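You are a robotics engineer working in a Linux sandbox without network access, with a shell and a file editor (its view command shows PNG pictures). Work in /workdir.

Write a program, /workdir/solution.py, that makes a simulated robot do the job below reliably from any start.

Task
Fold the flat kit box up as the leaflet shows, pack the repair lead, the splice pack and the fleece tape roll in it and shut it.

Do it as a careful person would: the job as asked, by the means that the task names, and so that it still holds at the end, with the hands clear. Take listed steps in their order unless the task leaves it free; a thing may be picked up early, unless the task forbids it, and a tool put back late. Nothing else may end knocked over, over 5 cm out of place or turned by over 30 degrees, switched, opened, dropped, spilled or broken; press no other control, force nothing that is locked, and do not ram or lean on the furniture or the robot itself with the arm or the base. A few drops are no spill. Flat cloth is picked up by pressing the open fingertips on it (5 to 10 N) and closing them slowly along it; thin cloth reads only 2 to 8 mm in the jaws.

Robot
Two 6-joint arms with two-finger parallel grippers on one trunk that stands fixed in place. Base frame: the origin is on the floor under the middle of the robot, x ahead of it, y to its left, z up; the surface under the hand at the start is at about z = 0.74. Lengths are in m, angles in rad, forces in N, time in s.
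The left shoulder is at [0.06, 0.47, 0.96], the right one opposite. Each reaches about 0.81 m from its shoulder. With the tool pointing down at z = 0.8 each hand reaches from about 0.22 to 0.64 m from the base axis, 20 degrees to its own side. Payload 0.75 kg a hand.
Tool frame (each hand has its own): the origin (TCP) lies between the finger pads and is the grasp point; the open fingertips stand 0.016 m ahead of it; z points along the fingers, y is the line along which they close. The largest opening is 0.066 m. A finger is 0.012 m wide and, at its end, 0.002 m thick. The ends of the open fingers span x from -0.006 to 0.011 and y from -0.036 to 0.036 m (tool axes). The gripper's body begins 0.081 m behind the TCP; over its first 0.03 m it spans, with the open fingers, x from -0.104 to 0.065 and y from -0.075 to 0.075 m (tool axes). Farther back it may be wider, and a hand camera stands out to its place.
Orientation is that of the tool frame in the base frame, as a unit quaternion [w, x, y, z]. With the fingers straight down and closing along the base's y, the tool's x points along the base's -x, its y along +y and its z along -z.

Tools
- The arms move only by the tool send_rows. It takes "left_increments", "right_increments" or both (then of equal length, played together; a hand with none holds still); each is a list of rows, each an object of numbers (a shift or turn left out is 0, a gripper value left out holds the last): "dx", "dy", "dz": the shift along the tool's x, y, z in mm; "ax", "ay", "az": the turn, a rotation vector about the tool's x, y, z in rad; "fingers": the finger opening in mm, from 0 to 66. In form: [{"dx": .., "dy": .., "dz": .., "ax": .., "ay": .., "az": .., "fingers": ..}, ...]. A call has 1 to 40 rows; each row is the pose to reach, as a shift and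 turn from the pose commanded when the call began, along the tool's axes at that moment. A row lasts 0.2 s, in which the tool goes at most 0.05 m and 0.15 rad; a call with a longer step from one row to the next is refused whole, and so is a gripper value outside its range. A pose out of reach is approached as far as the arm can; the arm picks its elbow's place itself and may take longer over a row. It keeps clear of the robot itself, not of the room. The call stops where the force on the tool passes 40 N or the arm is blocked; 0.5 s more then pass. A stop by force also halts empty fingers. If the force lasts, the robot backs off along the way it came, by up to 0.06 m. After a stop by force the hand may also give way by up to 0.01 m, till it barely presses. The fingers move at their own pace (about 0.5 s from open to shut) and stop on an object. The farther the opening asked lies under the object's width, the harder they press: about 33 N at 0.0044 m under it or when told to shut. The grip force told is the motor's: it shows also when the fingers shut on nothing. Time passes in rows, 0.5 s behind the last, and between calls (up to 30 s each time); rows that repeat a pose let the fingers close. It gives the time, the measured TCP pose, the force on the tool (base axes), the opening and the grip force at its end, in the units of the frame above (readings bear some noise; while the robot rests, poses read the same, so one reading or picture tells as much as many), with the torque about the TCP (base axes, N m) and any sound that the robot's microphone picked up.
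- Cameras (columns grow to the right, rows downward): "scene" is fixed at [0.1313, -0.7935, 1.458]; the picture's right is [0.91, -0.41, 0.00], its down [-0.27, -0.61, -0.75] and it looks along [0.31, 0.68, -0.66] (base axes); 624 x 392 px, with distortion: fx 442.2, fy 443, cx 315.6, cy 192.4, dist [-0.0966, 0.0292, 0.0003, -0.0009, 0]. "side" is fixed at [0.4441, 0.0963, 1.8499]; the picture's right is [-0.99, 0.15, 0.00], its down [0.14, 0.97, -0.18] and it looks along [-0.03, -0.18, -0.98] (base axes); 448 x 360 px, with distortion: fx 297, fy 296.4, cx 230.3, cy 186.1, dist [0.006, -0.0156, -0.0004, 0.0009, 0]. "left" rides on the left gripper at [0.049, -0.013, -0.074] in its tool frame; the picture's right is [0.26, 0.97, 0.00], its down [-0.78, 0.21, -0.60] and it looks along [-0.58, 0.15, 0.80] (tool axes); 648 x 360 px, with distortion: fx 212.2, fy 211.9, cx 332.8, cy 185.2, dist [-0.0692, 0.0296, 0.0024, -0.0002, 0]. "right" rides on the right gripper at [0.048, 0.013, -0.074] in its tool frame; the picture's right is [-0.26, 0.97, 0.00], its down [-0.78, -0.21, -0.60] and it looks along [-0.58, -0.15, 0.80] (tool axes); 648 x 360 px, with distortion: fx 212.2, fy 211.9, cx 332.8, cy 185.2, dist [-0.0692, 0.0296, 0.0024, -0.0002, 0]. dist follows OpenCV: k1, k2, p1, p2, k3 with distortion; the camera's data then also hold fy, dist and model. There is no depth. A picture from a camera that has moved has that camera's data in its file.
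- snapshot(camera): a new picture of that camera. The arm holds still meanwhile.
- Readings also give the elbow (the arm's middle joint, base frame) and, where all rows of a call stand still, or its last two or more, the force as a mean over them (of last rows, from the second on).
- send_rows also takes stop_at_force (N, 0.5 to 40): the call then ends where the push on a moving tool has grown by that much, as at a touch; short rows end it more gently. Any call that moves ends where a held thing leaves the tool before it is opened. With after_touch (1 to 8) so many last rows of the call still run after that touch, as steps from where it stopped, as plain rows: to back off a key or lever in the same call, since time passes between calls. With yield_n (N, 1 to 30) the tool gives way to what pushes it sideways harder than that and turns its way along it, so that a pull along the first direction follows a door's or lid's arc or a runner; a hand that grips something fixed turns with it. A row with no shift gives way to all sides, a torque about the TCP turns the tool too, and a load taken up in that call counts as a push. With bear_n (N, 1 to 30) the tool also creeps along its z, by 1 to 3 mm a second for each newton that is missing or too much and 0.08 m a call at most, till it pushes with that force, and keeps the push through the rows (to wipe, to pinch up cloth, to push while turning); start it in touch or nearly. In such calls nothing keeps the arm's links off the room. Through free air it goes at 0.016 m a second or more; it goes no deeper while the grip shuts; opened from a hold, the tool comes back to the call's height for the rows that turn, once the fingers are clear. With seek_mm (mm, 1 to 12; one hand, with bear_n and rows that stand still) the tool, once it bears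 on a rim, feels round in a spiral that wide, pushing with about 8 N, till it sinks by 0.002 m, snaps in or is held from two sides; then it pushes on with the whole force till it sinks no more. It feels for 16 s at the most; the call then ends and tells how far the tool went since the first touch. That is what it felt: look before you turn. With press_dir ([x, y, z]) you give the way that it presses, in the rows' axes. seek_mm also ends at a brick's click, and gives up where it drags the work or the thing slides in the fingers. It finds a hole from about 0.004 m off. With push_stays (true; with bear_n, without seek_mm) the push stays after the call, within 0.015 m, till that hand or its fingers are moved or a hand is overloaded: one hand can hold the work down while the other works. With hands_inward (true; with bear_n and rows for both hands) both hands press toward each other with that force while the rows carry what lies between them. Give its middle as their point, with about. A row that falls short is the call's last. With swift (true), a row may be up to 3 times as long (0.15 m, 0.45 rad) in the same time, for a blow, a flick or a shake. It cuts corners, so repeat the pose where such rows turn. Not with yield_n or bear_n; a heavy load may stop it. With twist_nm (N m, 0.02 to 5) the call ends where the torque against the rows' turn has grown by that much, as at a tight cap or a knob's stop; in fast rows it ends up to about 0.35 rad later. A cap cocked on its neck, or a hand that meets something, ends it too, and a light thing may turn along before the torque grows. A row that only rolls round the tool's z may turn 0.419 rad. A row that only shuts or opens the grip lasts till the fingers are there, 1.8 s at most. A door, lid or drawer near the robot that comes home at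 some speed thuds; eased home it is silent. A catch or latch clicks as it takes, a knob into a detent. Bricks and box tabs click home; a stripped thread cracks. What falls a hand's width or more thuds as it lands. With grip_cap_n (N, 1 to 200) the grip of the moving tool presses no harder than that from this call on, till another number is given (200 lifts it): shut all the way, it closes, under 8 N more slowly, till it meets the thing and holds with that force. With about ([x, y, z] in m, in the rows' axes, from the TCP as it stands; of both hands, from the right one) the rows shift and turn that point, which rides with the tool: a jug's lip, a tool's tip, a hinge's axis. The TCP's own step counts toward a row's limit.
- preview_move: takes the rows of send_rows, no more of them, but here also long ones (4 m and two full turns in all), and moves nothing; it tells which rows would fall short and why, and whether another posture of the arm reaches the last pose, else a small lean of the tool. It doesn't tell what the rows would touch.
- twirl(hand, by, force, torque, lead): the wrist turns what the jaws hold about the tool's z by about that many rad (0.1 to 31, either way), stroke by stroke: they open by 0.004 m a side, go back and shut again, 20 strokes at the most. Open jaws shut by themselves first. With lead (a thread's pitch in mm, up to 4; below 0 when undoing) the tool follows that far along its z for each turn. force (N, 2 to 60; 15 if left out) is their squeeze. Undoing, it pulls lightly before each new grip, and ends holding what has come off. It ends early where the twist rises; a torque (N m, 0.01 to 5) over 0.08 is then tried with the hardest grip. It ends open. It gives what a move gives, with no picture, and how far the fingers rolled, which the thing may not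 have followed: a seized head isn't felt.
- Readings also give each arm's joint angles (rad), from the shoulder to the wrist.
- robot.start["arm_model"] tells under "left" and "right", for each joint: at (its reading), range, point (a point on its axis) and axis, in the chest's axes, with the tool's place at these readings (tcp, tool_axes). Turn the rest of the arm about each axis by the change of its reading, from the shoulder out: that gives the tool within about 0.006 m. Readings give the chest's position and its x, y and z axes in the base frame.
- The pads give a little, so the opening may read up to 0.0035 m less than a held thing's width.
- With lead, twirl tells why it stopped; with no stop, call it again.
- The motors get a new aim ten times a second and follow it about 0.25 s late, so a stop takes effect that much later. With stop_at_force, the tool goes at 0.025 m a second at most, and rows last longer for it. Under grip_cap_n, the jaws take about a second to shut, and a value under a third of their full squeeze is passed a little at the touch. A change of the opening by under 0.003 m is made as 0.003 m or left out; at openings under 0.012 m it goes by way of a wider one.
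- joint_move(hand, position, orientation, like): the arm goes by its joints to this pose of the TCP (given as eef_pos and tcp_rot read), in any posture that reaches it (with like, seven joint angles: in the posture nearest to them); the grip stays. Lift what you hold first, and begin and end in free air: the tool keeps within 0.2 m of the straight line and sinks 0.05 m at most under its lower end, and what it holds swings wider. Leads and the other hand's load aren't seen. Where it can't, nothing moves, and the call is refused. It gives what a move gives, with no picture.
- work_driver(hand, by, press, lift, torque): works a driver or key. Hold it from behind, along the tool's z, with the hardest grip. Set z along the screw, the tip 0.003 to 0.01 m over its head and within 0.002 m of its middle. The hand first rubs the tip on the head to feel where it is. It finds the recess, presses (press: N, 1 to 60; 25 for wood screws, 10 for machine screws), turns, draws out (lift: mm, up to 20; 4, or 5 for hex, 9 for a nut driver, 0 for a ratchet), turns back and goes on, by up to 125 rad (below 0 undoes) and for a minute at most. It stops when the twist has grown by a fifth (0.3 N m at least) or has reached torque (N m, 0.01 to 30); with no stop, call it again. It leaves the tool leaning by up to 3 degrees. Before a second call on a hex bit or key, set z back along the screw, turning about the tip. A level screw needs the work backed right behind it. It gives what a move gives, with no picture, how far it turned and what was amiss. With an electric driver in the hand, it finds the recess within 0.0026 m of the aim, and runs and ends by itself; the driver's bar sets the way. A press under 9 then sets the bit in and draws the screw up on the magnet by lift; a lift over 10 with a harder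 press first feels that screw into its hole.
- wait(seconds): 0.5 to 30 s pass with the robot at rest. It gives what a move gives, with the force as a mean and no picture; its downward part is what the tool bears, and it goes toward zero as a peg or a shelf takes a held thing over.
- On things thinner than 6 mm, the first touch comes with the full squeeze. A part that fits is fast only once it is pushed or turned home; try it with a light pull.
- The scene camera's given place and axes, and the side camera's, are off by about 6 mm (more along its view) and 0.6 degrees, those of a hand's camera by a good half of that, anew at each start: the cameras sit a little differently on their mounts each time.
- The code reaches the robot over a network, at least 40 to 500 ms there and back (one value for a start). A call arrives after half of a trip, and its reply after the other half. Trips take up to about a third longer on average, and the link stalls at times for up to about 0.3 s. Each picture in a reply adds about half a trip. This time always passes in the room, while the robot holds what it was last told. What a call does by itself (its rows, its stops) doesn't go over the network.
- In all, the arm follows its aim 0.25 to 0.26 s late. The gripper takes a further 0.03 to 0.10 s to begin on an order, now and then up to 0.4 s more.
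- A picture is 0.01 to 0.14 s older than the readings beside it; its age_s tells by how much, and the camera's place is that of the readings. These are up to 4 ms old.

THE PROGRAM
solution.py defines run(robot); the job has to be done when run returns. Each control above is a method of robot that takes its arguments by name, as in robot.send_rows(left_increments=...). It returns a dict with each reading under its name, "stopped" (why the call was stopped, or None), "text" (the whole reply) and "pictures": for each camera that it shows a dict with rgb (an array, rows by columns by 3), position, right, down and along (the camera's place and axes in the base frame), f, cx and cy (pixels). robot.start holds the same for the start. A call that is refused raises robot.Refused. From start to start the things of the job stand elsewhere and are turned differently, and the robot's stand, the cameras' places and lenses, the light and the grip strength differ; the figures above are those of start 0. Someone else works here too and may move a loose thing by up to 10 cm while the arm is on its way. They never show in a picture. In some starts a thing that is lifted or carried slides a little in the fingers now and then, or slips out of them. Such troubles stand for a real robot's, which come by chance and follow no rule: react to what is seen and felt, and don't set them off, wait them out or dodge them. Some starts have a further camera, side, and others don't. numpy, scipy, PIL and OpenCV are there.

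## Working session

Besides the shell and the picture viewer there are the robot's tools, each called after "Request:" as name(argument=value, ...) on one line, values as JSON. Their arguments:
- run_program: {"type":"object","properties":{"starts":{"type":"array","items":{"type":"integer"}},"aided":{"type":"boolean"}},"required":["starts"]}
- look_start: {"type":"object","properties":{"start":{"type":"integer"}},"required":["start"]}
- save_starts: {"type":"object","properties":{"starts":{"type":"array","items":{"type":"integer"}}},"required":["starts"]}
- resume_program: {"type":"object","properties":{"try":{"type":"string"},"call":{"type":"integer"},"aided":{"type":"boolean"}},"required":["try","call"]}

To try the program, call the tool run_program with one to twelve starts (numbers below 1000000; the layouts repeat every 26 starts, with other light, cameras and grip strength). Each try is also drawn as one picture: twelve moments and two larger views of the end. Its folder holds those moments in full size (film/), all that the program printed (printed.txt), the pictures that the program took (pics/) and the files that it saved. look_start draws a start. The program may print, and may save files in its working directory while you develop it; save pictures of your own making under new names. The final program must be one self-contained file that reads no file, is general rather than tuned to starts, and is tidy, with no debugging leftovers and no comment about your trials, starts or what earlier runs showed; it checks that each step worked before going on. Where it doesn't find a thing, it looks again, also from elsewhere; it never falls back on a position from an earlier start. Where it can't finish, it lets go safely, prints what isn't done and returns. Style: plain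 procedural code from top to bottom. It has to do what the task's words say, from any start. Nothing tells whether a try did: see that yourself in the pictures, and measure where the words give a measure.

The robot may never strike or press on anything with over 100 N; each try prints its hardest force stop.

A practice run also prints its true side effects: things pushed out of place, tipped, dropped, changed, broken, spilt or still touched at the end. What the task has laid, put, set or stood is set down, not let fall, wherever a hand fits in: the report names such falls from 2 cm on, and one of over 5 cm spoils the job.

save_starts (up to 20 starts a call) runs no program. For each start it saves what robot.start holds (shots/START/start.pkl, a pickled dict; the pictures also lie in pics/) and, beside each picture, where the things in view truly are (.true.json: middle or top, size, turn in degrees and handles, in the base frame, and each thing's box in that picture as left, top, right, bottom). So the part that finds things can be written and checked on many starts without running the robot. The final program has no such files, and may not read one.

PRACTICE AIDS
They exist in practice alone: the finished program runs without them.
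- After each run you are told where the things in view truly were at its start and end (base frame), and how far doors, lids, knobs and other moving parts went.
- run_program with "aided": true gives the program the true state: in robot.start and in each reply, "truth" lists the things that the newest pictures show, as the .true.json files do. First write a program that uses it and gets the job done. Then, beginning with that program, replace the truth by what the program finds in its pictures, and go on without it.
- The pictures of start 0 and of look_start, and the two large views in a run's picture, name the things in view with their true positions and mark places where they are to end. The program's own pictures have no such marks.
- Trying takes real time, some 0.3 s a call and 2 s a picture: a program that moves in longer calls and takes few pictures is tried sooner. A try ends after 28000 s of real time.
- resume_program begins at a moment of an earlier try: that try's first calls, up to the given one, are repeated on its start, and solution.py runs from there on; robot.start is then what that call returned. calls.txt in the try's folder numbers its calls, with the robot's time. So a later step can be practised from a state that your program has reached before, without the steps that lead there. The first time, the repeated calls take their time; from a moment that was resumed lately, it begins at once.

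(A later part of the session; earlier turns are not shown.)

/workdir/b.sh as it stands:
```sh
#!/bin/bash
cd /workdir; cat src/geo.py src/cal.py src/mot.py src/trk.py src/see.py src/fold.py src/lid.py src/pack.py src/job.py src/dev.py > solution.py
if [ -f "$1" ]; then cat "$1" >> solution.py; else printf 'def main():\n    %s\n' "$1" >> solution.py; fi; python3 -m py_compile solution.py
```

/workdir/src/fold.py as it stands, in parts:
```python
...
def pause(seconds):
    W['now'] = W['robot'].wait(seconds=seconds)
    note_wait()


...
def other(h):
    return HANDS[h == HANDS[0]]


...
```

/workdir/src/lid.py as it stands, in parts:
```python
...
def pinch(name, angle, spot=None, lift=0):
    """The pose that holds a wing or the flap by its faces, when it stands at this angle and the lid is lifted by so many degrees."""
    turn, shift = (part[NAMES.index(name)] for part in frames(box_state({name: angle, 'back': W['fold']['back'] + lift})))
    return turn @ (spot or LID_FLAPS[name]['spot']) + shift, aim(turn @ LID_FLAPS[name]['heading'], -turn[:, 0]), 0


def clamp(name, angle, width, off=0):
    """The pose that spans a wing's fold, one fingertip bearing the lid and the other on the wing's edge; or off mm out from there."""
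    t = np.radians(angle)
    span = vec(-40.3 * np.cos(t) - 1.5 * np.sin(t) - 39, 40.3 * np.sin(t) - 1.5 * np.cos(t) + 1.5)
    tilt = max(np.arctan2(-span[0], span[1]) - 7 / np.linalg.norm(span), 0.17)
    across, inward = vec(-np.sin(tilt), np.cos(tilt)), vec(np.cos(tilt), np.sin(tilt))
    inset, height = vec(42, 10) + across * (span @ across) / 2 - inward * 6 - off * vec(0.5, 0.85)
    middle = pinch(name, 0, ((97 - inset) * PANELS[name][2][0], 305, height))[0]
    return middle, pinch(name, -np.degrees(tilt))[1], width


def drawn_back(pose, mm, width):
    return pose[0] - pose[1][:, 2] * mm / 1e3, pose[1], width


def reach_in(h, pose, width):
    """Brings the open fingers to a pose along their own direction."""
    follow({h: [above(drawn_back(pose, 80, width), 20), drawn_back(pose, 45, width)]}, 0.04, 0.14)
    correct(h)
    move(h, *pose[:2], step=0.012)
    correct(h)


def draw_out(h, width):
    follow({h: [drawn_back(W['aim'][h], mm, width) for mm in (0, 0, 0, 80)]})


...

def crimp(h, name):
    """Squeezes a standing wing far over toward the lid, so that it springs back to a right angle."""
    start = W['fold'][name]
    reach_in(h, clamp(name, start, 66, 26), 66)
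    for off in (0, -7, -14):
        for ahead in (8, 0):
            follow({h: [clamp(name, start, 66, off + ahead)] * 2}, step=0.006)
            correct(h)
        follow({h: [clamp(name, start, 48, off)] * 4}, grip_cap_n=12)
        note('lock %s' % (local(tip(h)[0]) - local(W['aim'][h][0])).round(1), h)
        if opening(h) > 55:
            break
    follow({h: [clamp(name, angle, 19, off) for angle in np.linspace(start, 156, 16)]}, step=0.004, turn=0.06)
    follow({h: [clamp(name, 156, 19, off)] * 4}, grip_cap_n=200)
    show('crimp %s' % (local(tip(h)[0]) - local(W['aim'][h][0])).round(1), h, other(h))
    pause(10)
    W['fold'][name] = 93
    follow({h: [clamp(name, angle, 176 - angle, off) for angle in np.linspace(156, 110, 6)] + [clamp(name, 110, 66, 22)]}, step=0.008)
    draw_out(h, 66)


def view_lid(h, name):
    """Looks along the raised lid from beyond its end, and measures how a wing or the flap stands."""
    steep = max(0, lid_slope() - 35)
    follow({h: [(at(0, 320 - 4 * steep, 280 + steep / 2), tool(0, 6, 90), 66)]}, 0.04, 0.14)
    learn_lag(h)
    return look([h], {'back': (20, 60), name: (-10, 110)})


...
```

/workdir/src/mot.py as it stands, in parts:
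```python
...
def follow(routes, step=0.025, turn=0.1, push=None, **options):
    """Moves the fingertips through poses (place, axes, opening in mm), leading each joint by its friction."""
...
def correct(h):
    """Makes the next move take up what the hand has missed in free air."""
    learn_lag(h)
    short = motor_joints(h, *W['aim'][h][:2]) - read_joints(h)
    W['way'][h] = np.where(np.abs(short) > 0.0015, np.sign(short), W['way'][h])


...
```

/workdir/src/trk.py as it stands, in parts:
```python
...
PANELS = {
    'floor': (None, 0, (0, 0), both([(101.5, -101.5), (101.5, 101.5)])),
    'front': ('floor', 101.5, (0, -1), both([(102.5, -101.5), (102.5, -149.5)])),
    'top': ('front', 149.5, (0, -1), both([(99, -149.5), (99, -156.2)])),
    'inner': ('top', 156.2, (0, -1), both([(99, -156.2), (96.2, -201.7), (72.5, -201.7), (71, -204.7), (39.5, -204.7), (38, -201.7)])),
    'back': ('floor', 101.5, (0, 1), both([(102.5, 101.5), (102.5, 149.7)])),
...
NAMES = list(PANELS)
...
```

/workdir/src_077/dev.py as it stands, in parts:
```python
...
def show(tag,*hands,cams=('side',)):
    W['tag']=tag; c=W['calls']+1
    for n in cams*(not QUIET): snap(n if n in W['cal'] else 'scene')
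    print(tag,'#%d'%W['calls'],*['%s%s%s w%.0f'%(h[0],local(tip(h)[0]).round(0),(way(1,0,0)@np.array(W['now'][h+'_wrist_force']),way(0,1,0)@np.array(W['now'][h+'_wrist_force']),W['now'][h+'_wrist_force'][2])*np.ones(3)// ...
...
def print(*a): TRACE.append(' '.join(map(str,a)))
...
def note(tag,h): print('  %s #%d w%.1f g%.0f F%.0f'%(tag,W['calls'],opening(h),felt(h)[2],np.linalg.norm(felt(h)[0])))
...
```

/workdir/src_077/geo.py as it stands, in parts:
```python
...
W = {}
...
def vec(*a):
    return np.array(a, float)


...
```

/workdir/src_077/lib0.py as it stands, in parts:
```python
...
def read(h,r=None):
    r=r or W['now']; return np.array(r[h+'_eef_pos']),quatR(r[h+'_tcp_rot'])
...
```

Request:
resume_program(try="090_start4", call=438, aided=true)

```text
start 4: the program ran to its end; ended at 1448 s after 307 calls; force stops 0; side effects: kit box front is still touched; kit box inner is still touched; picture: runs/101_start4/film.png
truly, at the start (base frame, m): flat kit box middle [0.429, 0.088, 0.741], turned 178.0 degrees; repair lead middle [0.377, 0.385, 0.75], turned 107.0 degrees; flat kit box inside top [0.429, 0.086, 0.743], turned 178.0 degrees; splice pack middle [0.652, 0.447, 0.751], turned -143.0 degrees; fleece tape roll middle [0.464, -0.412, 0.749], turned -22.0 degrees; flat kit box right back ear middle [0.3, -0.033, 0.741], turned to 0.0 degrees (shut 90.0, open 0.0); flat kit box back wall middle [0.425, -0.038, 0.741], turned to -0.0 degrees (shut 90.0, open 0.0); flat kit box right lid wing middle [0.305, -0.158, 0.741], turned to 0.0 degrees (shut 90.0, open 0.0); flat kit box lid middle [0.421, -0.158, 0.741], turned to 0.0 degrees (shut 90.0, open 0.0); flat kit box right side middle [0.303, 0.092, 0.741], turned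 to 0.0 degrees (shut 90.0, open 0.0); flat kit box inner wall middle [0.435, 0.268, 0.741], turned to 0.0 degrees (shut 90.0, open 0.0); flat kit box wall top middle [0.434, 0.241, 0.741], turned to -0.0 degrees (shut 90.0, open 0.0); flat kit box left back ear middle [0.551, -0.041, 0.741], turned to 0.0 degrees (shut 90.0, open 0.0); flat kit box left lid wing middle [0.537, -0.165, 0.741], turned to 0.0 degrees (shut 90.0, open 0.0); flat kit box front wall middle [0.433, 0.214, 0.741], turned to -0.0 degrees (shut 90.0, open 0.0); flat kit box lid flap middle [0.418, -0.274, 0.741], turned to 0.0 degrees (shut 90.0, open 0.0)
truly, at the end (base frame, m): flat kit box middle [0.404, 0.005, 0.744], turned -161.0 degrees; repair lead middle [0.385, 0.381, 0.75], turned 0.0 degrees; flat kit box inside top [0.405, 0.003, 0.745], turned -161.0 degrees; splice pack middle [0.588, 0.441, 0.751], turned -179.0 degrees; fleece tape roll middle [0.464, -0.412, 0.749], turned -22.0 degrees; flat kit box front wall middle [0.371, 0.101, 0.768], turned to 89.6 degrees (shut 90.0, open 0.0); flat kit box inner wall middle [0.373, 0.094, 0.769], turned to 97.5 degrees (shut 90.0, open 0.0); flat kit box wall top middle [0.371, 0.097, 0.792], turned to 83.0 degrees (shut 90.0, open 0.0); flat kit box left side middle [0.499, 0.037, 0.769], turned to 91.0 degrees (shut 90.0, open 0.0); flat kit box right side middle [0.308, -0.029, 0.766], turned to 89.7 degrees (shut 90.0, open 0.0); flat kit box lid flap middle [0.505, -0.295, 0.89], turned to -1.0 degrees (shut 90.0, open 0.0); flat kit box left back ear middle [0.505, -0.062, 0.768], turned to 94.1 degrees (shut 90.0, open 0.0); flat kit box right back ear middle [0.365, -0.111, 0.766], turned to 93.0 degrees (shut 90.0, open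 0.0); flat kit box back wall middle [0.444, -0.11, 0.757], turned to 36.1 degrees (shut 90.0, open 0.0); flat kit box lid middle [0.475, -0.204, 0.826], turned to -1.7 degrees (shut 90.0, open 0.0); flat kit box right lid wing middle [0.381, -0.228, 0.841], turned to 93.3 degrees (shut 90.0, open 0.0)
truly, parts that move: flat kit box right back ear turns from 90 (shut) to 0 (open) degrees: 0 at the start, 0 to 93.6 on the way, 93 at the end; flat kit box back wall turns from 90 (shut) to 0 (open) degrees: -0 at the start, -0 to 41.1 on the way, 36.1 at the end; flat kit box right lid wing turns from 90 (shut) to 0 (open) degrees: 0 at the start, 0 to 156.5 on the way, 93.3 at the end; flat kit box lid turns from 90 (shut) to 0 (open) degrees: 0 at the start, -3.8 to 0.9 on the way, -1.7 at the end; flat kit box right side turns from 90 (shut) to 0 (open) degrees: 0 at the start, 0 to 90.6 on the way, 89.7 at the end; flat kit box inner wall turns from 90 (shut) to 0 (open) degrees: 0 at the start, 0 to 98.1 on the way, 97.5 at the end; flat kit box wall top turns from 90 (shut) to 0 (open) degrees: -0 at the start, -0 to 83.1 on the way, 83 at the end; flat kit box left back ear turns from 90 (shut) to 0 (open) degrees: 0 at the start, 0 to 94.7 on the way, 94.1 at the end
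   set 81
f {'e': 8, 'inset': 37} from 81 w59 g11 w18 g3 -> w18 g3 157 yaw 0
   set 91
f {'e': 8, 'inset': 42} from 81 w63 g10 w20 g3 -> w20 g3 155 yaw 0
   set 92
f {'e': 10, 'inset': 37} from 81 w58 g11 w18 g3 -> w18 g3 156 yaw 0
   set 92
f {'e': 10, 'inset': 42} from 81 w61 g11 w18 g3 -> w18 g2 158 yaw 0
   set 93
f {'e': 12, 'inset': 37} from 81 w57 g12 w18 g2 -> w18 g3 157 yaw -1
   set 93
f {'e': 12, 'inset': 42} from 81 w60 g11 w18 g3 -> w18 g2 157 yaw 0
   set 94
   set 85
n {'e': 8, 'inset': 37} from 85 w57 g11 w27 g10 -> w19 g3 155 yaw 1
   set 93
n {'e': 8, 'inset': 42} from 84 w62 g11 w19 g4 -> w20 g3 153 yaw -1
   set 93
n {'e': 10, 'inset': 37} from 85 w56 g10 w20 g3 -> w20 g3 154 yaw 0
   set 94
n {'e': 10, 'inset': 42} from 86 w60 g11 w24 g7 -> w20 g3 154 yaw -1
   set 95
n {'e': 12, 'inset': 37} from 85 w55 g11 w26 g6 -> w18 g3 156 yaw 0
   set 96
n {'e': 12, 'inset': 42} from 85 w56 g11 w24 g6 -> w19 g4 156 yaw 1
   set 94
```

Request:
resume_program(try="090_start10", call=401, aided=true)

```text
start 10: the program ran to its end; ended at 1374 s after 303 calls; force stops 0; side effects: kit box front is still touched; kit box inner is still touched; picture: runs/102_start10/film.png
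truly, at the start (base frame, m): flat kit box middle [0.495, -0.048, 0.741], turned 5.0 degrees; repair lead middle [0.441, 0.443, 0.75], turned -164.0 degrees; flat kit box inside top [0.495, -0.046, 0.743], turned 5.0 degrees; splice pack middle [0.644, 0.406, 0.751], turned 166.0 degrees; fleece tape roll middle [0.535, -0.428, 0.749], turned -154.0 degrees; flat kit box left lid wing middle [0.36, 0.192, 0.741], turned to 0.0 degrees (shut 90.0, open 0.0); flat kit box left front ear middle [0.38, -0.185, 0.741], turned to -0.0 degrees (shut 90.0, open 0.0); flat kit box left side middle [0.37, -0.058, 0.741], turned to 0.0 degrees (shut 90.0, open 0.0); flat kit box lid middle [0.476, 0.197, 0.741], turned to 0.0 degrees (shut 90.0, open 0.0); flat kit box lid flap middle [0.467, 0.313, 0.741], turned to 0.0 degrees (shut 90.0, open 0.0); flat kit box left back ear middle [0.36, 0.067, 0.741], turned to 0.0 degrees (shut 90.0, open 0.0); flat kit box back wall middle [0.485, 0.077, 0.741], turned to -0.0 degrees (shut 90.0, open 0.0); flat kit box front wall middle [0.505, -0.173, 0.741], turned to -0.0 degrees (shut 90.0, open 0.0); flat kit box wall top middle [0.507, -0.201, 0.741], turned to -0.0 degrees (shut 90.0, open 0.0); flat kit box inner wall middle [0.509, -0.228, 0.741], turned to 0.0 degrees (shut 90.0, open 0.0); flat kit box right lid wing middle [0.591, 0.21, 0.741], turned to 0.0 degrees (shut 90.0, open 0.0)
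truly, at the end (base frame, m): flat kit box middle [0.405, -0.001, 0.748], turned -19.0 degrees; repair lead middle [0.441, 0.443, 0.75], turned -164.0 degrees; flat kit box inside top [0.406, 0.001, 0.749], turned -19.0 degrees; splice pack middle [0.581, 0.537, 0.751], turned 90.0 degrees; fleece tape roll middle [0.535, -0.428, 0.749], turned -154.0 degrees; flat kit box front wall middle [0.371, -0.097, 0.773], turned to 89.5 degrees (shut 90.0, open 0.0); flat kit box inner wall middle [0.373, -0.09, 0.774], turned to 97.0 degrees (shut 90.0, open 0.0); flat kit box wall top middle [0.371, -0.093, 0.797], turned to 83.5 degrees (shut 90.0, open 0.0); flat kit box right side middle [0.5, -0.033, 0.777], turned to 90.0 degrees (shut 90.0, open 0.0); flat kit box left side middle [0.308, 0.033, 0.767], turned to 90.0 degrees (shut 90.0, open 0.0); flat kit box lid flap middle [0.502, 0.304, 0.889], turned to -1.0 degrees (shut 90.0, open 0.0); flat kit box right back ear middle [0.506, 0.067, 0.775], turned to 94.1 degrees (shut 90.0, open 0.0); flat kit box left back ear middle [0.365, 0.116, 0.767], turned to 91.2 degrees (shut 90.0, open 0.0); flat kit box back wall middle [0.444, 0.114, 0.761], turned to 35.5 degrees (shut 90.0, open 0.0); flat kit box lid middle [0.473, 0.211, 0.827], turned to -2.2 degrees (shut 90.0, open 0.0); flat kit box right lid wing middle [0.56, 0.173, 0.849], turned to 93.3 degrees (shut 90.0, open 0.0)
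truly, parts that move: flat kit box left lid wing turns from 90 (shut) to 0 (open) degrees: 0 at the start, -1.4 to 157.2 on the way, 94.2 at the end; flat kit box left front ear turns from 90 (shut) to 0 (open) degrees: -0 at the start, -0 to 89.6 on the way, 89.6 at the end; flat kit box left side turns from 90 (shut) to 0 (open) degrees: 0 at the start, 0 to 90.8 on the way, 90 at the end; flat kit box lid turns from 90 (shut) to 0 (open) degrees: 0 at the start, -2.7 to 1.3 on the way, -2.2 at the end; flat kit box lid flap turns from 90 (shut) to 0 (open) degrees: 0 at the start, -1.6 to 0.3 on the way, -1 at the end; flat kit box left back ear turns from 90 (shut) to 0 (open) degrees: 0 at the start, 0 to 91.8 on the way, 91.2 at the end; flat kit box back wall turns from 90 (shut) to 0 (open) degrees: -0 at the start, -0 to 41.9 on the way, 35.5 at the end; flat kit box front wall turns from 90 (shut) to 0 (open) degrees: -0 at the start, -0 to 90.3 on the way, 89.5 at the end
   set 83
f {'e': 8, 'inset': 37} from 83 w57 g9 w28 g7 -> w18 g3 155 yaw 0
   set 94
f {'e': 8, 'inset': 42} from 83 w57 g2 w18 g3 -> w18 g3 153 yaw 2
   set 94
f {'e': 10, 'inset': 37} from 81 w51 g1 w19 g3 -> w19 g2 148 yaw 1
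   set 95
f {'e': 10, 'inset': 42} from 82 w57 g5 w19 g2 -> w19 g3 156 yaw 1
   set 95
f {'e': 12, 'inset': 37} from 83 w58 g10 w18 g3 -> w18 g3 156 yaw 0
   set 96
f {'e': 12, 'inset': 42} from 81 w59 g9 w23 g5 -> w19 g4 156 yaw 0
   set 91
   set 83
n {'e': 8, 'inset': 37} from 83 w58 g10 w20 g4 -> w20 g4 154 yaw -1
   set 92
n {'e': 8, 'inset': 42} from 78 w52 g0 w18 g3 -> w18 g3 149 yaw -2
   set 91
n {'e': 10, 'inset': 37} from 80 w55 g2 w22 g4 -> w19 g3 154 yaw 0
   set 94
n {'e': 10, 'inset': 42} from 82 w60 g9 w20 g3 -> w20 g3 155 yaw 0
   set 92
n {'e': 12, 'inset': 37} from 82 w57 g9 w18 g3 -> w18 g2 149 yaw -1
   set 95
n {'e': 12, 'inset': 42} from 83 w60 g10 w25 g6 -> w17 g3 157 yaw 0
   set 90
```

```bash
cd /workdir && python3 - <<'E'
s=open('src/lid.py').read()
old=s[s.index('def clamp('):s.index('def drawn_back')]
new='''def clamp(name, angle, slack, off=(0, 0)):
    """The pose that spans a wing's fold, one fingertip bearing the lid and the other on the wing's edge; or off mm out and down."""
    t = np.radians(angle)
    span = vec(-40.3 * np.cos(t) - 1.5 * np.sin(t) - 39, 40.3 * np.sin(t) - 1.5 * np.cos(t) + 1.5)
    tilt = max(np.arctan2(-span[0], span[1]) - 11 / np.linalg.norm(span), 0.04)
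    across, inward = vec(-np.sin(tilt), np.cos(tilt)), vec(np.cos(tilt), np.sin(tilt))
    inset, height = vec(40, 12) + across * (span @ across) / 2 - inward * 6 - off
    middle = pinch(name, 0, ((97 - inset) * PANELS[name][2][0], 300, height))[0]
    return middle, pinch(name, -np.degrees(tilt))[1], np.clip(span @ across + 3 + slack, 19, 66)


'''
s=s.replace(old,new)
old=s[s.index('def crimp(h, name):'):s.index('def view_lid')]
new='''def crimp(h, name):
    """Squeezes a standing wing far over toward the lid, so that it springs back to a right angle."""
    start = W['fold'][name]
    reach_in(h, clamp(name, start, 18, (16, 26)), 66)
    for off in ((16, 0), (0, 0)):
        follow({h: [clamp(name, start, 18, off)] * 2}, step=0.006)
        correct(h)
    follow({h: [clamp(name, start, -12)] * 4}, grip_cap_n=12)
    note('lock', h)
    follow({h: [clamp(name, angle, -7) for angle in np.linspace(start, 156, 16)]}, step=0.004, turn=0.06)
    follow({h: [clamp(name, 156, -7)] * 4}, grip_cap_n=200)
    show('crimp', h, other(h))
    pause(10)
    W['fold'][name] = 93
    follow({h: [clamp(name, angle, slack) for angle, slack in np.linspace((156, 0), (110, 18), 6)] + [clamp(name, 110, 18, (22, 4))]}, step=0.008)
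    draw_out(h, 66)


'''
s=s.replace(old,new)
open('src/lid.py','w').write(s)
E
python3 - <<'E'
exec(''.join(open('/workdir/src/%s.py'%n).read() for n in 'geo cal mot trk see fold lid pack job'.split()))
W['fold']=dict.fromkeys(NAMES[1:],0.0); W['far']=-1.0; W['box']=vec(0.4,0,np.pi)
for a,s in ((73,18),(81,18),(90,18),(81,-12),(120,-7),(140,-7),(156,-7),(156,0),(110,18)): print(a,s,clamp('far wing',a,s)[2])
E
cat src/pack.py src/see.py
```

```text
73 18 66.0
81 18 66.0
90 18 66.0
81 -12 52.28496729462975
120 -7 36.83962753036107
140 -7 24.894174289113963
156 -7 19.0
156 0 22.358136631183093
110 18 66.0


def downward(heading, lean=0, toward=(1, 0, 0)):
    """Tool axes that point down with the camera at this heading, leaning by degrees toward a direction."""
    return rv(np.cross(toward, UP) * np.radians(lean)) @ aim(-UP, rz(heading)[:, 0])


def approach(pose):
    """For a place on the bench: the hand on its side, the point, the way from that shoulder to it and how far it is."""
    h, p = HANDS[int(pose[1] < 0)], vec(pose[0], pose[1], TABLE)
    span = (p - SHOULDER[h]) * [1, 1, 0]
    return h, p, unit(span), np.linalg.norm(span)


def homeward(out):
    return np.arctan2(-out[1], -out[0])


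def leaning(h, p, heading, least=0):
    """Tool axes that lean away from the shoulder no more than the fingertips need to reach p."""
    for lean in range(least, 61, 2):
        R = downward(heading, lean, unit((p - SHOULDER[h]) * [1, 1, 0]))
        if stretch(h, p - R @ TIP, R) < 0.583:
            break
    return R


def go(h, goal, height=110):
    """Carries one hand across; over the lid, where that stands in the way."""
    start = W['aim'][h]
    outside = [local(pose[0])[1] > 200 for pose in (start, goal)]
    if W['fold']['back'] < 15 or outside[0] == outside[1]:
        return travel({h: goal}, height)
    outer, inner = (start, goal) if outside[0] else (goal, start)
    route = [above(outer, max(0, 150 - local(outer[0])[2])), (at(0, 400, 235), tool(0, 0, 180), None),
             (at(0, 200, 235), inner[1], None), above(inner, max(0, 80 - local(inner[0])[2]))]
    return follow({h: (route if outside[0] else route[::-1]) + [goal]}, 0.04, 0.14, push={h: np.zeros(3)})


def step_aside(h):
    go(h, (vec(0.42, -0.42 * SIGN[h], TABLE + 0.24), downward(-SIGN[h] * np.pi / 2), 66))
    learn_lag(h)


def view_bench(turn=0):
    """Pictures of both ends of the bench from several places."""
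    for h in HANDS:
        step_aside(h)
    pics = [snap('scene')]
    for y in (0.56, 0.42, 0.28):
        follow({h: [(vec(0.44 + 0.08 * turn, -SIGN[h] * y, TABLE + 0.28), downward(-SIGN[h] * (np.pi / 2 + 0.5 * turn)), 66)]
                for h in HANDS}, 0.045, 0.14)
        pics += [snap(h) for h in HANDS]
    for h in HANDS:
        step_aside(h)
    return pics


def search(names):
    for turn in (0, 1, -1):
        pics = view_bench(turn)
        if 'bench' not in W:
            W['bench'] = bare_bench(pics[1:])
        names = [name for name in names if not spot(name, pics)]
        if not names:
            break
    return not names


def inspect(name):
    """Looks at a thing from close by, and searches the bench where it is no longer there."""
    for attempt in range(3):
        if name not in W['things'] and not search([name]):
            return False
        h, p, out, distance = approach(W['things'][name])
        go(h, (p - out * max(0.015, distance - 0.55) + UP * (0.24 if crowded(name) else 0.12), downward(homeward(out)), 66))
        learn_lag(h)
        if spot(name, [snap(h)], p[:2], (130, 130)):
            return True
        del W['things'][name]
    return False


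def footprint(name, pose, margin=0):
    """Points that cover a thing, and so many mm around it."""
    half = np.array(THINGS[name][:2]) / 2 + margin
    points = np.array([(u, v, 0) for u in np.linspace(-half[0], half[0], 9) for v in np.linspace(-half[1], half[1], 5)])
    if name == 'fleece tape roll':
        points *= half[0] / np.maximum(np.linalg.norm(points, axis=1), half[0])[:, None]
    return placed(pose, points / 1e3)


def clearance(name, pose):
    """How many mm a thing at this pose lies from the other things."""
    own = footprint(name, pose)[:, None]
    return min([np.linalg.norm(own - footprint(n, p), axis=2).min() * 1e3 for n, p in W['things'].items() if n != name] + [100])


def off_blank(name, pose):
    """How many mm a thing at this pose lies from where the blank is, will be slid and will be worked on."""
    work = np.array([(a, b, 0) for a in (-180, 200) for b in (-250, 400)]) / 1e3
    corners = np.r_[placed(W['box'], np.c_[OUTLINE, 0 * OUTLINE[:, 0]]), placed(station(FOLDING), work)]
    hull = cv2.convexHull((corners[:, :2] * 1e3).astype(np.float32))
    return -max(cv2.pointPolygonTest(hull, tuple(p), True) for p in footprint(name, pose)[:, :2] * 1e3)


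def free_spot(name, dragged):
    """The nearest pose on the bare bench that is in reach and out of the way; for a thing that is dragged, with a free path."""
    start, options = W['things'][name], []
    known = [footprint(n, p, 25) for n, p in W['things'].items()]
    for x in np.arange(0.36, 0.59, 0.02):
        for y in np.arange(0.38, 0.67, 0.02) * np.sign(start[1]):
            for yaw in (start[2],) if dragged else (0, np.pi / 2):
                pose = vec(x, y, yaw)
                around = footprint(name, pose, 20)
                bare = W['bench'][tuple(np.round((around[:, :2] - BENCH_CORNER) / 0.005).astype(int).T)]
                bare |= np.linalg.norm(around[:, None] - np.vstack(known), axis=2).min(1) < 0.015
                lack = max(0, 55 - clearance(name, pose)) + max(0, 30 - off_blank(name, pose)) + 5 * (~bare).sum()
                if dragged:
                    lack += max(0, 25 - min(clearance(name, p) for p in np.linspace(start, pose, 9)[1:]))
                options.append((lack * 0.02 + np.linalg.norm(pose[:2] - start[:2]) + 10 * (approach(pose)[3] > 0.545), pose))
    return min(options, key=lambda option: option[0])[1]


def drag(name):
    """Draws a thing that is too far off to be gripped nearer, with both fingertips on its top."""
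    h, p, out, _ = approach(W['things'][name])
    goal, top = free_spot(name, True), p + UP * (THINGS[name][2] + 4) / 1e3
    R, width = leaning(h, top, homeward(out), 20), 46 if name == 'fleece tape roll' else 24
    go(h, (top + UP * 0.05 - out * 0.03, R, width))
    land({h: (top, R, width)}, (20, 8))
    bear(h, -UP * 8)
    move(h, vec(goal[0], goal[1], top[2]), step=0.012)
    note('drag', h)
    rise([h], 110)
    W['things'][name] = goal
    inspect(name)


def holding(h, name):
    return abs(opening(h) - THINGS[name][1]) < 6


def in_box(name, margin=0):
    a, b, _ = local(footprint(name, W['things'][name])).T
    return np.abs(a).max() < 98 - margin and -93 + margin < b.min() and b.max() < 101 - margin


def grip_pose(name):
    h, p, out, _ = approach(W['things'][name])
    boxed, yaw = in_box(name, -20), W['things'][name][2]
    if name == 'fleece tape roll':
        yaw = W['box'][2] + np.pi / 2 if boxed else homeward(out)
    wanted = np.arctan2(*way(0, end_of(h), 0)[1::-1]) if boxed else np.pi - SIGN[h] * 0.6
    p = p + UP * (0.005 + CARD * boxed)
    return p, leaning(h, p, wanted + (yaw - wanted + np.pi / 2) % np.pi - np.pi / 2), 66


def crowded(name):
    """Whether the box's raised parts leave the hand no room to take a thing from the bench."""
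    p, R, _ = grip_pose(name)
    edges = in_room(box_state(), EDGE_POINTS, EDGE_OWNERS)
    x, y, z = ((edges[edges[:, 2] > TABLE + 0.015] - p) @ R).T * 1e3
    fingers = (np.abs(x) < 35) & (np.abs(y) < 55)
    body = (z < -60) & ((np.abs(x) < 40) & (np.abs(y) < 88) | (np.abs(x + 27) < 100) & (np.abs(y) < 45))
    return not in_box(name, -20) and (fingers | body).any()


def pick(name):
    """Takes a thing up by its sides, or else draws it into reach; gives the hand that holds it, or None."""
    h, p, _, distance = approach(W['things'][name])
    if distance > 0.6 and not in_box(name, -20):
        drag(name)
        return None
    first = grip_pose(name)
    follow({h: [above(first, 75), above(first, 50)]}, 0.04, 0.14)
    correct(h)
    if spot(name, [snap(h)], p[:2], (20, 20)) and np.linalg.norm(W['things'][name][:2] - p[:2]) < 0.012:
        grip = grip_pose(name)
        if land({h: grip}, (36, 25)) and miss_by(h)[2] < 0.007:
            follow({h: [(*grip[:2], 0)] * 5}, grip_cap_n=20)
            note('grip ' + name, h)
            W['load'], W['grip height'] = name, local(tip(h)[0])[2] - 3 * in_box(name, -20)
            if holding(h, name) and move(h, grip[0] + UP * 0.025, step=0.01) and holding(h, name):
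                return h
            W['load'] = None
    let_go(h, 66)
    return None


def put(h, name, pose, floor=0):
    """Carries what the hand holds to a pose and sets it down there, or else where it was."""
    places = [(pose, floor)] * 3 + [(vec(*W['things'][name][:2], np.arctan2(*W['aim'][h][1][1::-1, 0])), 3 * in_box(name, -20))] * 2
    for place, height in places:
        p = vec(place[0], place[1], TABLE + (height + np.clip(W['grip height'], 3, 9) - 1) / 1e3)
        goal = (p, leaning(h, p, place[2]), 0)
        if go(h, above(goal, 70), 80) or not holding(h, name):
            break
    carried = holding(h, name)
    if carried:
        correct(h)
        land({h: goal}, (45, 25, 10))
    W['things'][name], W['load'] = place if carried else vec(*tip(h)[0][:2], 0), None
    note('put ' + name, h)
    follow({h: [(W['aim'][h][0], None, THINGS[name][1] + 14)] * 3})
    rise([h], 75)


def set_aside(name):
    h = pick(name) if inspect(name) else None
    if h:
        pose = free_spot(name, False)
        put(h, name, vec(pose[0], pose[1], np.pi + pose[2] * SIGN[h]))
        inspect(name)


def clear_way(far_too):
    """Sets aside the things that lie in the way, and draws near those that are out of reach."""
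    for attempt in range(15):
        distances = {name: approach(pose)[3] for name, pose in W['things'].items()}
        names = [name for name, pose in W['things'].items()
                 if (off_blank(name, pose) < 15 and distances[name] <= 0.6) or (far_too and distances[name] > 0.575)]
        if not names:
            return True
        set_aside(min(names, key=distances.get))
    return False


def slot(name, h):
    """The pose in the box that is meant for a thing: the lead along the near side, each of the others toward its own end."""
    a, b = (-42, 4) if name == 'repair lead' else (40, W['ends'][name] * (47 if name == 'fleece tape roll' else 37) + 4)
    return vec(*at(a, b, 0)[:2], np.arctan2(*way(0, end_of(h), 0)[1::-1]))


def packed(name):
    return name in W['things'] and in_box(name, 6)


def check_box(h, last):
    """Looks into the box from the hand's end, and notes where the last thing put and those at that end lie."""
    go(h, (at(0, end_of(h) * 60, 140), tool(0, 0, end_of(h) * 90), 66))
    learn_lag(h)
    look([h])
    pic = snap(h)
    for name, pose in list(W['things'].items()):
        if name == last or in_box(name, -20) and local(approach(pose)[1])[1] * end_of(h) > -15:
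            if not spot(name, [pic], pose[:2], (60, 60), 0.4):
                del W['things'][name]


def shift_box(offset):
    """Slides the open box to a station by its front wall."""
    h = W['front']
    step_aside(other(h))
    for attempt in range(4):
        travel({h: lookout(h)})
        look([h], {'back': (0, 80), 'lid': (-6, 50)})
        if stands_at(station(offset)):
            return True
        if grip_front(h):
            carry_box(h, station(offset))
        let_go(h, 36)
    return False




# Each thing's length, width and height in mm.
THINGS = {'repair lead': (142, 38, 20), 'splice pack': (80, 46, 22), 'fleece tape roll': (55, 55, 19)}
# The left camera's view of the open fingers, in units of its focal length; the right camera's is the mirror image.
OWN_FINGERS = ([(-2, -0.4), (-0.65, -0.29), (-0.26, -0.32), (-0.28, -0.15), (-0.75, 0.7), (-0.75, 1.2), (-2, 1.2)],
               [(0.22, -0.1), (0.3, -0.17), (0.8, 0.15), (1.25, 0.27), (2, 1.2), (0.42, 1.2), (0.33, 0.45)])


def unhidden(pic):
    mask = np.ones(pic['value'].shape, np.float32)
    for corners in OWN_FINGERS if pic['name'] in HANDS else ():
        corners = np.array(corners) * [-SIGN[pic['name']], 1] * pic['f'] + [pic['cx'], pic['cy']]
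        cv2.fillPoly(mask, [np.round(corners).astype(np.int32)], 0)
    return mask


def ramp(x, low, high):
    return np.clip((x - low) / (high - low), 0, 1)


def shades(pic):
    """For each pixel, between -1 and 1, how far it is dark, white, orange, label blue, tan, and bare bench or card."""
    if 'shades' not in pic:
        warm, value, known = pic['warm'], pic['value'], unhidden(pic)
        bench = (np.abs(warm + 0.25) < 0.13) & (known > 0) & (value > 60)
        card = (np.abs(warm - 0.22) < 0.1) & (known > 0) & (value > 90)
        level = value / np.median(np.r_[value[bench], value[card] / 1.45, 130])
        dark = np.maximum(ramp(level, 0.45, 0.3), ramp(level, 0.85, 0.6) * ramp(np.abs(warm), 0.17, 0.1))
        white = ramp(level, 0.75, 1.05) * ramp(np.abs(warm), 0.16, 0.09)
        orange = ramp(warm, 0.32, 0.42)
        blue = ramp(pic['violet'] - np.median(np.r_[pic['violet'][bench], 0]), 0.02, 0.06) * ramp(warm, 0, -0.1)
        tan = ramp(warm, 0.03, 0.12) * ramp(level, 0.45, 0.7)
        ground = 1 - np.max([dark, white, orange, blue], 0)
        pic['shades'] = [(2 * shade - 1).astype(np.float32) for shade in (dark, white, orange, blue, tan, ground)], known
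    return pic['shades']


def pattern(name, u, v):
    """The weight of each shade over a thing's top and around it, u mm along and v mm across it from its middle."""
    def patch(middle, half, across, half_across):
        return (np.abs(u - middle) < half) & (np.abs(v - across) < half_across)
    if name == 'repair lead':
        parts = {0: (0.5, patch(-13, 54, 0, 17) & ~patch(-12, 8, 0, 20)), 1: (0.25, patch(-12, 5, 0, 17)),
                 2: (0.25, patch(60, 10, 0, 9)), 5: (1, patch(0, 84, 0, 32) & ~patch(0, 72, 0, 21))}
    elif name == 'splice pack':
        parts = {1: (0.85, patch(0, 39, -7, 15)), 3: (0.15, patch(0, 38, 15, 6)), 5: (1, patch(0, 56, 0, 39) & ~patch(0, 42, 0, 25))}
    else:
        r = np.hypot(u, v)
        parts = {0: (0.8, np.abs(r - 24.7) < 2.6), 4: (0.2, np.abs(r - 20) < 1.6), 5: (1, np.abs(r - 36) < 7)}
    return {k: (weight * area / area.sum()).astype(np.float32) for k, (weight, area) in parts.items()}


def match_thing(name, pic, middle, half, step, yaws):
    """The best score and pose (x, y, yaw) of a thing's top among the places within half (x, y; mm) of the middle."""
    margin = int((THINGS[name][0] / 2 + 18) / step)
    X, Y = np.meshgrid(*[m + np.arange(-int(d / step) - margin, int(d / step) + margin + 1) * step / 1e3 for m, d in zip(middle, half)])
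    c, R = camera(pic)
    top = np.stack([X, Y, 0 * X + TABLE + THINGS[name][2] / 1e3], -1)
    q = (top - c) @ R
    uv = project(pic, q)
    maps, known = shades(pic)
    known = in_view(pic, q, uv) * sample(known, uv)
    seen = [sample(shade, uv) * known for shade in maps]
    a, b, _ = np.moveaxis(local(top), -1, 0)
    seen[5] -= (seen[4] + known) * 0.8 * ((np.abs(a) > 150) | (np.abs(b - 90) > 300)).astype(np.float32)
    offsets = np.stack(np.meshgrid(*[np.arange(-margin, margin + 1) * step] * 2), -1)
    best = (-1, None)
    for yaw in yaws if name != 'fleece tape roll' else (0,):
        parts = pattern(name, *np.moveaxis(offsets @ rz(yaw)[:2, :2], -1, 0))
        *inside, around = [cv2.matchTemplate(seen[k], part, cv2.TM_CCORR) for k, part in parts.items()]
        score = (sum(inside) + around) / 4 + np.minimum(sum(inside), around) / 2
        i, j = np.unravel_index(score.argmax(), score.shape)
        if score[i, j] > best[0]:
            best = (score[i, j], vec(X[0, j + margin], Y[i + margin, 0], yaw))
    return best


def spot(name, pics, middle=(0.5, 0), half=(300, 680), least=0.45):
    """Finds a thing in the picture that shows it best, and notes its pose."""
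    found = []
    for pic in pics:
        pose = match_thing(name, pic, middle, half, 3, np.radians(np.arange(0, 360, 8)))[1]
        found.append(match_thing(name, pic, pose[:2], (6, 6), 1, pose[2] + np.radians(np.arange(-6, 7, 1.5))))
    score, pose = max(found, key=lambda match: match[0])
    note_spot(name, score, pose)
    if score > least:
        W['things'][name] = pose
    return score > least


BENCH_CORNER = vec(0.2, -0.85)


def bare_bench(pics):
    """A map, in cells of 5 mm, of where the pictures show the bench's own blue."""
    X, Y = np.meshgrid(np.arange(130) * 0.005 + BENCH_CORNER[0], np.arange(341) * 0.005 + BENCH_CORNER[1], indexing='ij')
    votes = 0
    for pic in pics:
        c, R = camera(pic)
        q = (np.stack([X, Y, 0 * X + TABLE], -1) - c) @ R
        uv = project(pic, q)
        maps, known = shades(pic)
        bench = (sample(pic['warm'], uv) < -0.12) & (sample(maps[5], uv) > 0)
        votes = votes + in_view(pic, q, uv) * sample(known, uv) * (2.0 * bench - 1) / (q ** 2).sum(-1)
    return votes > 0
```

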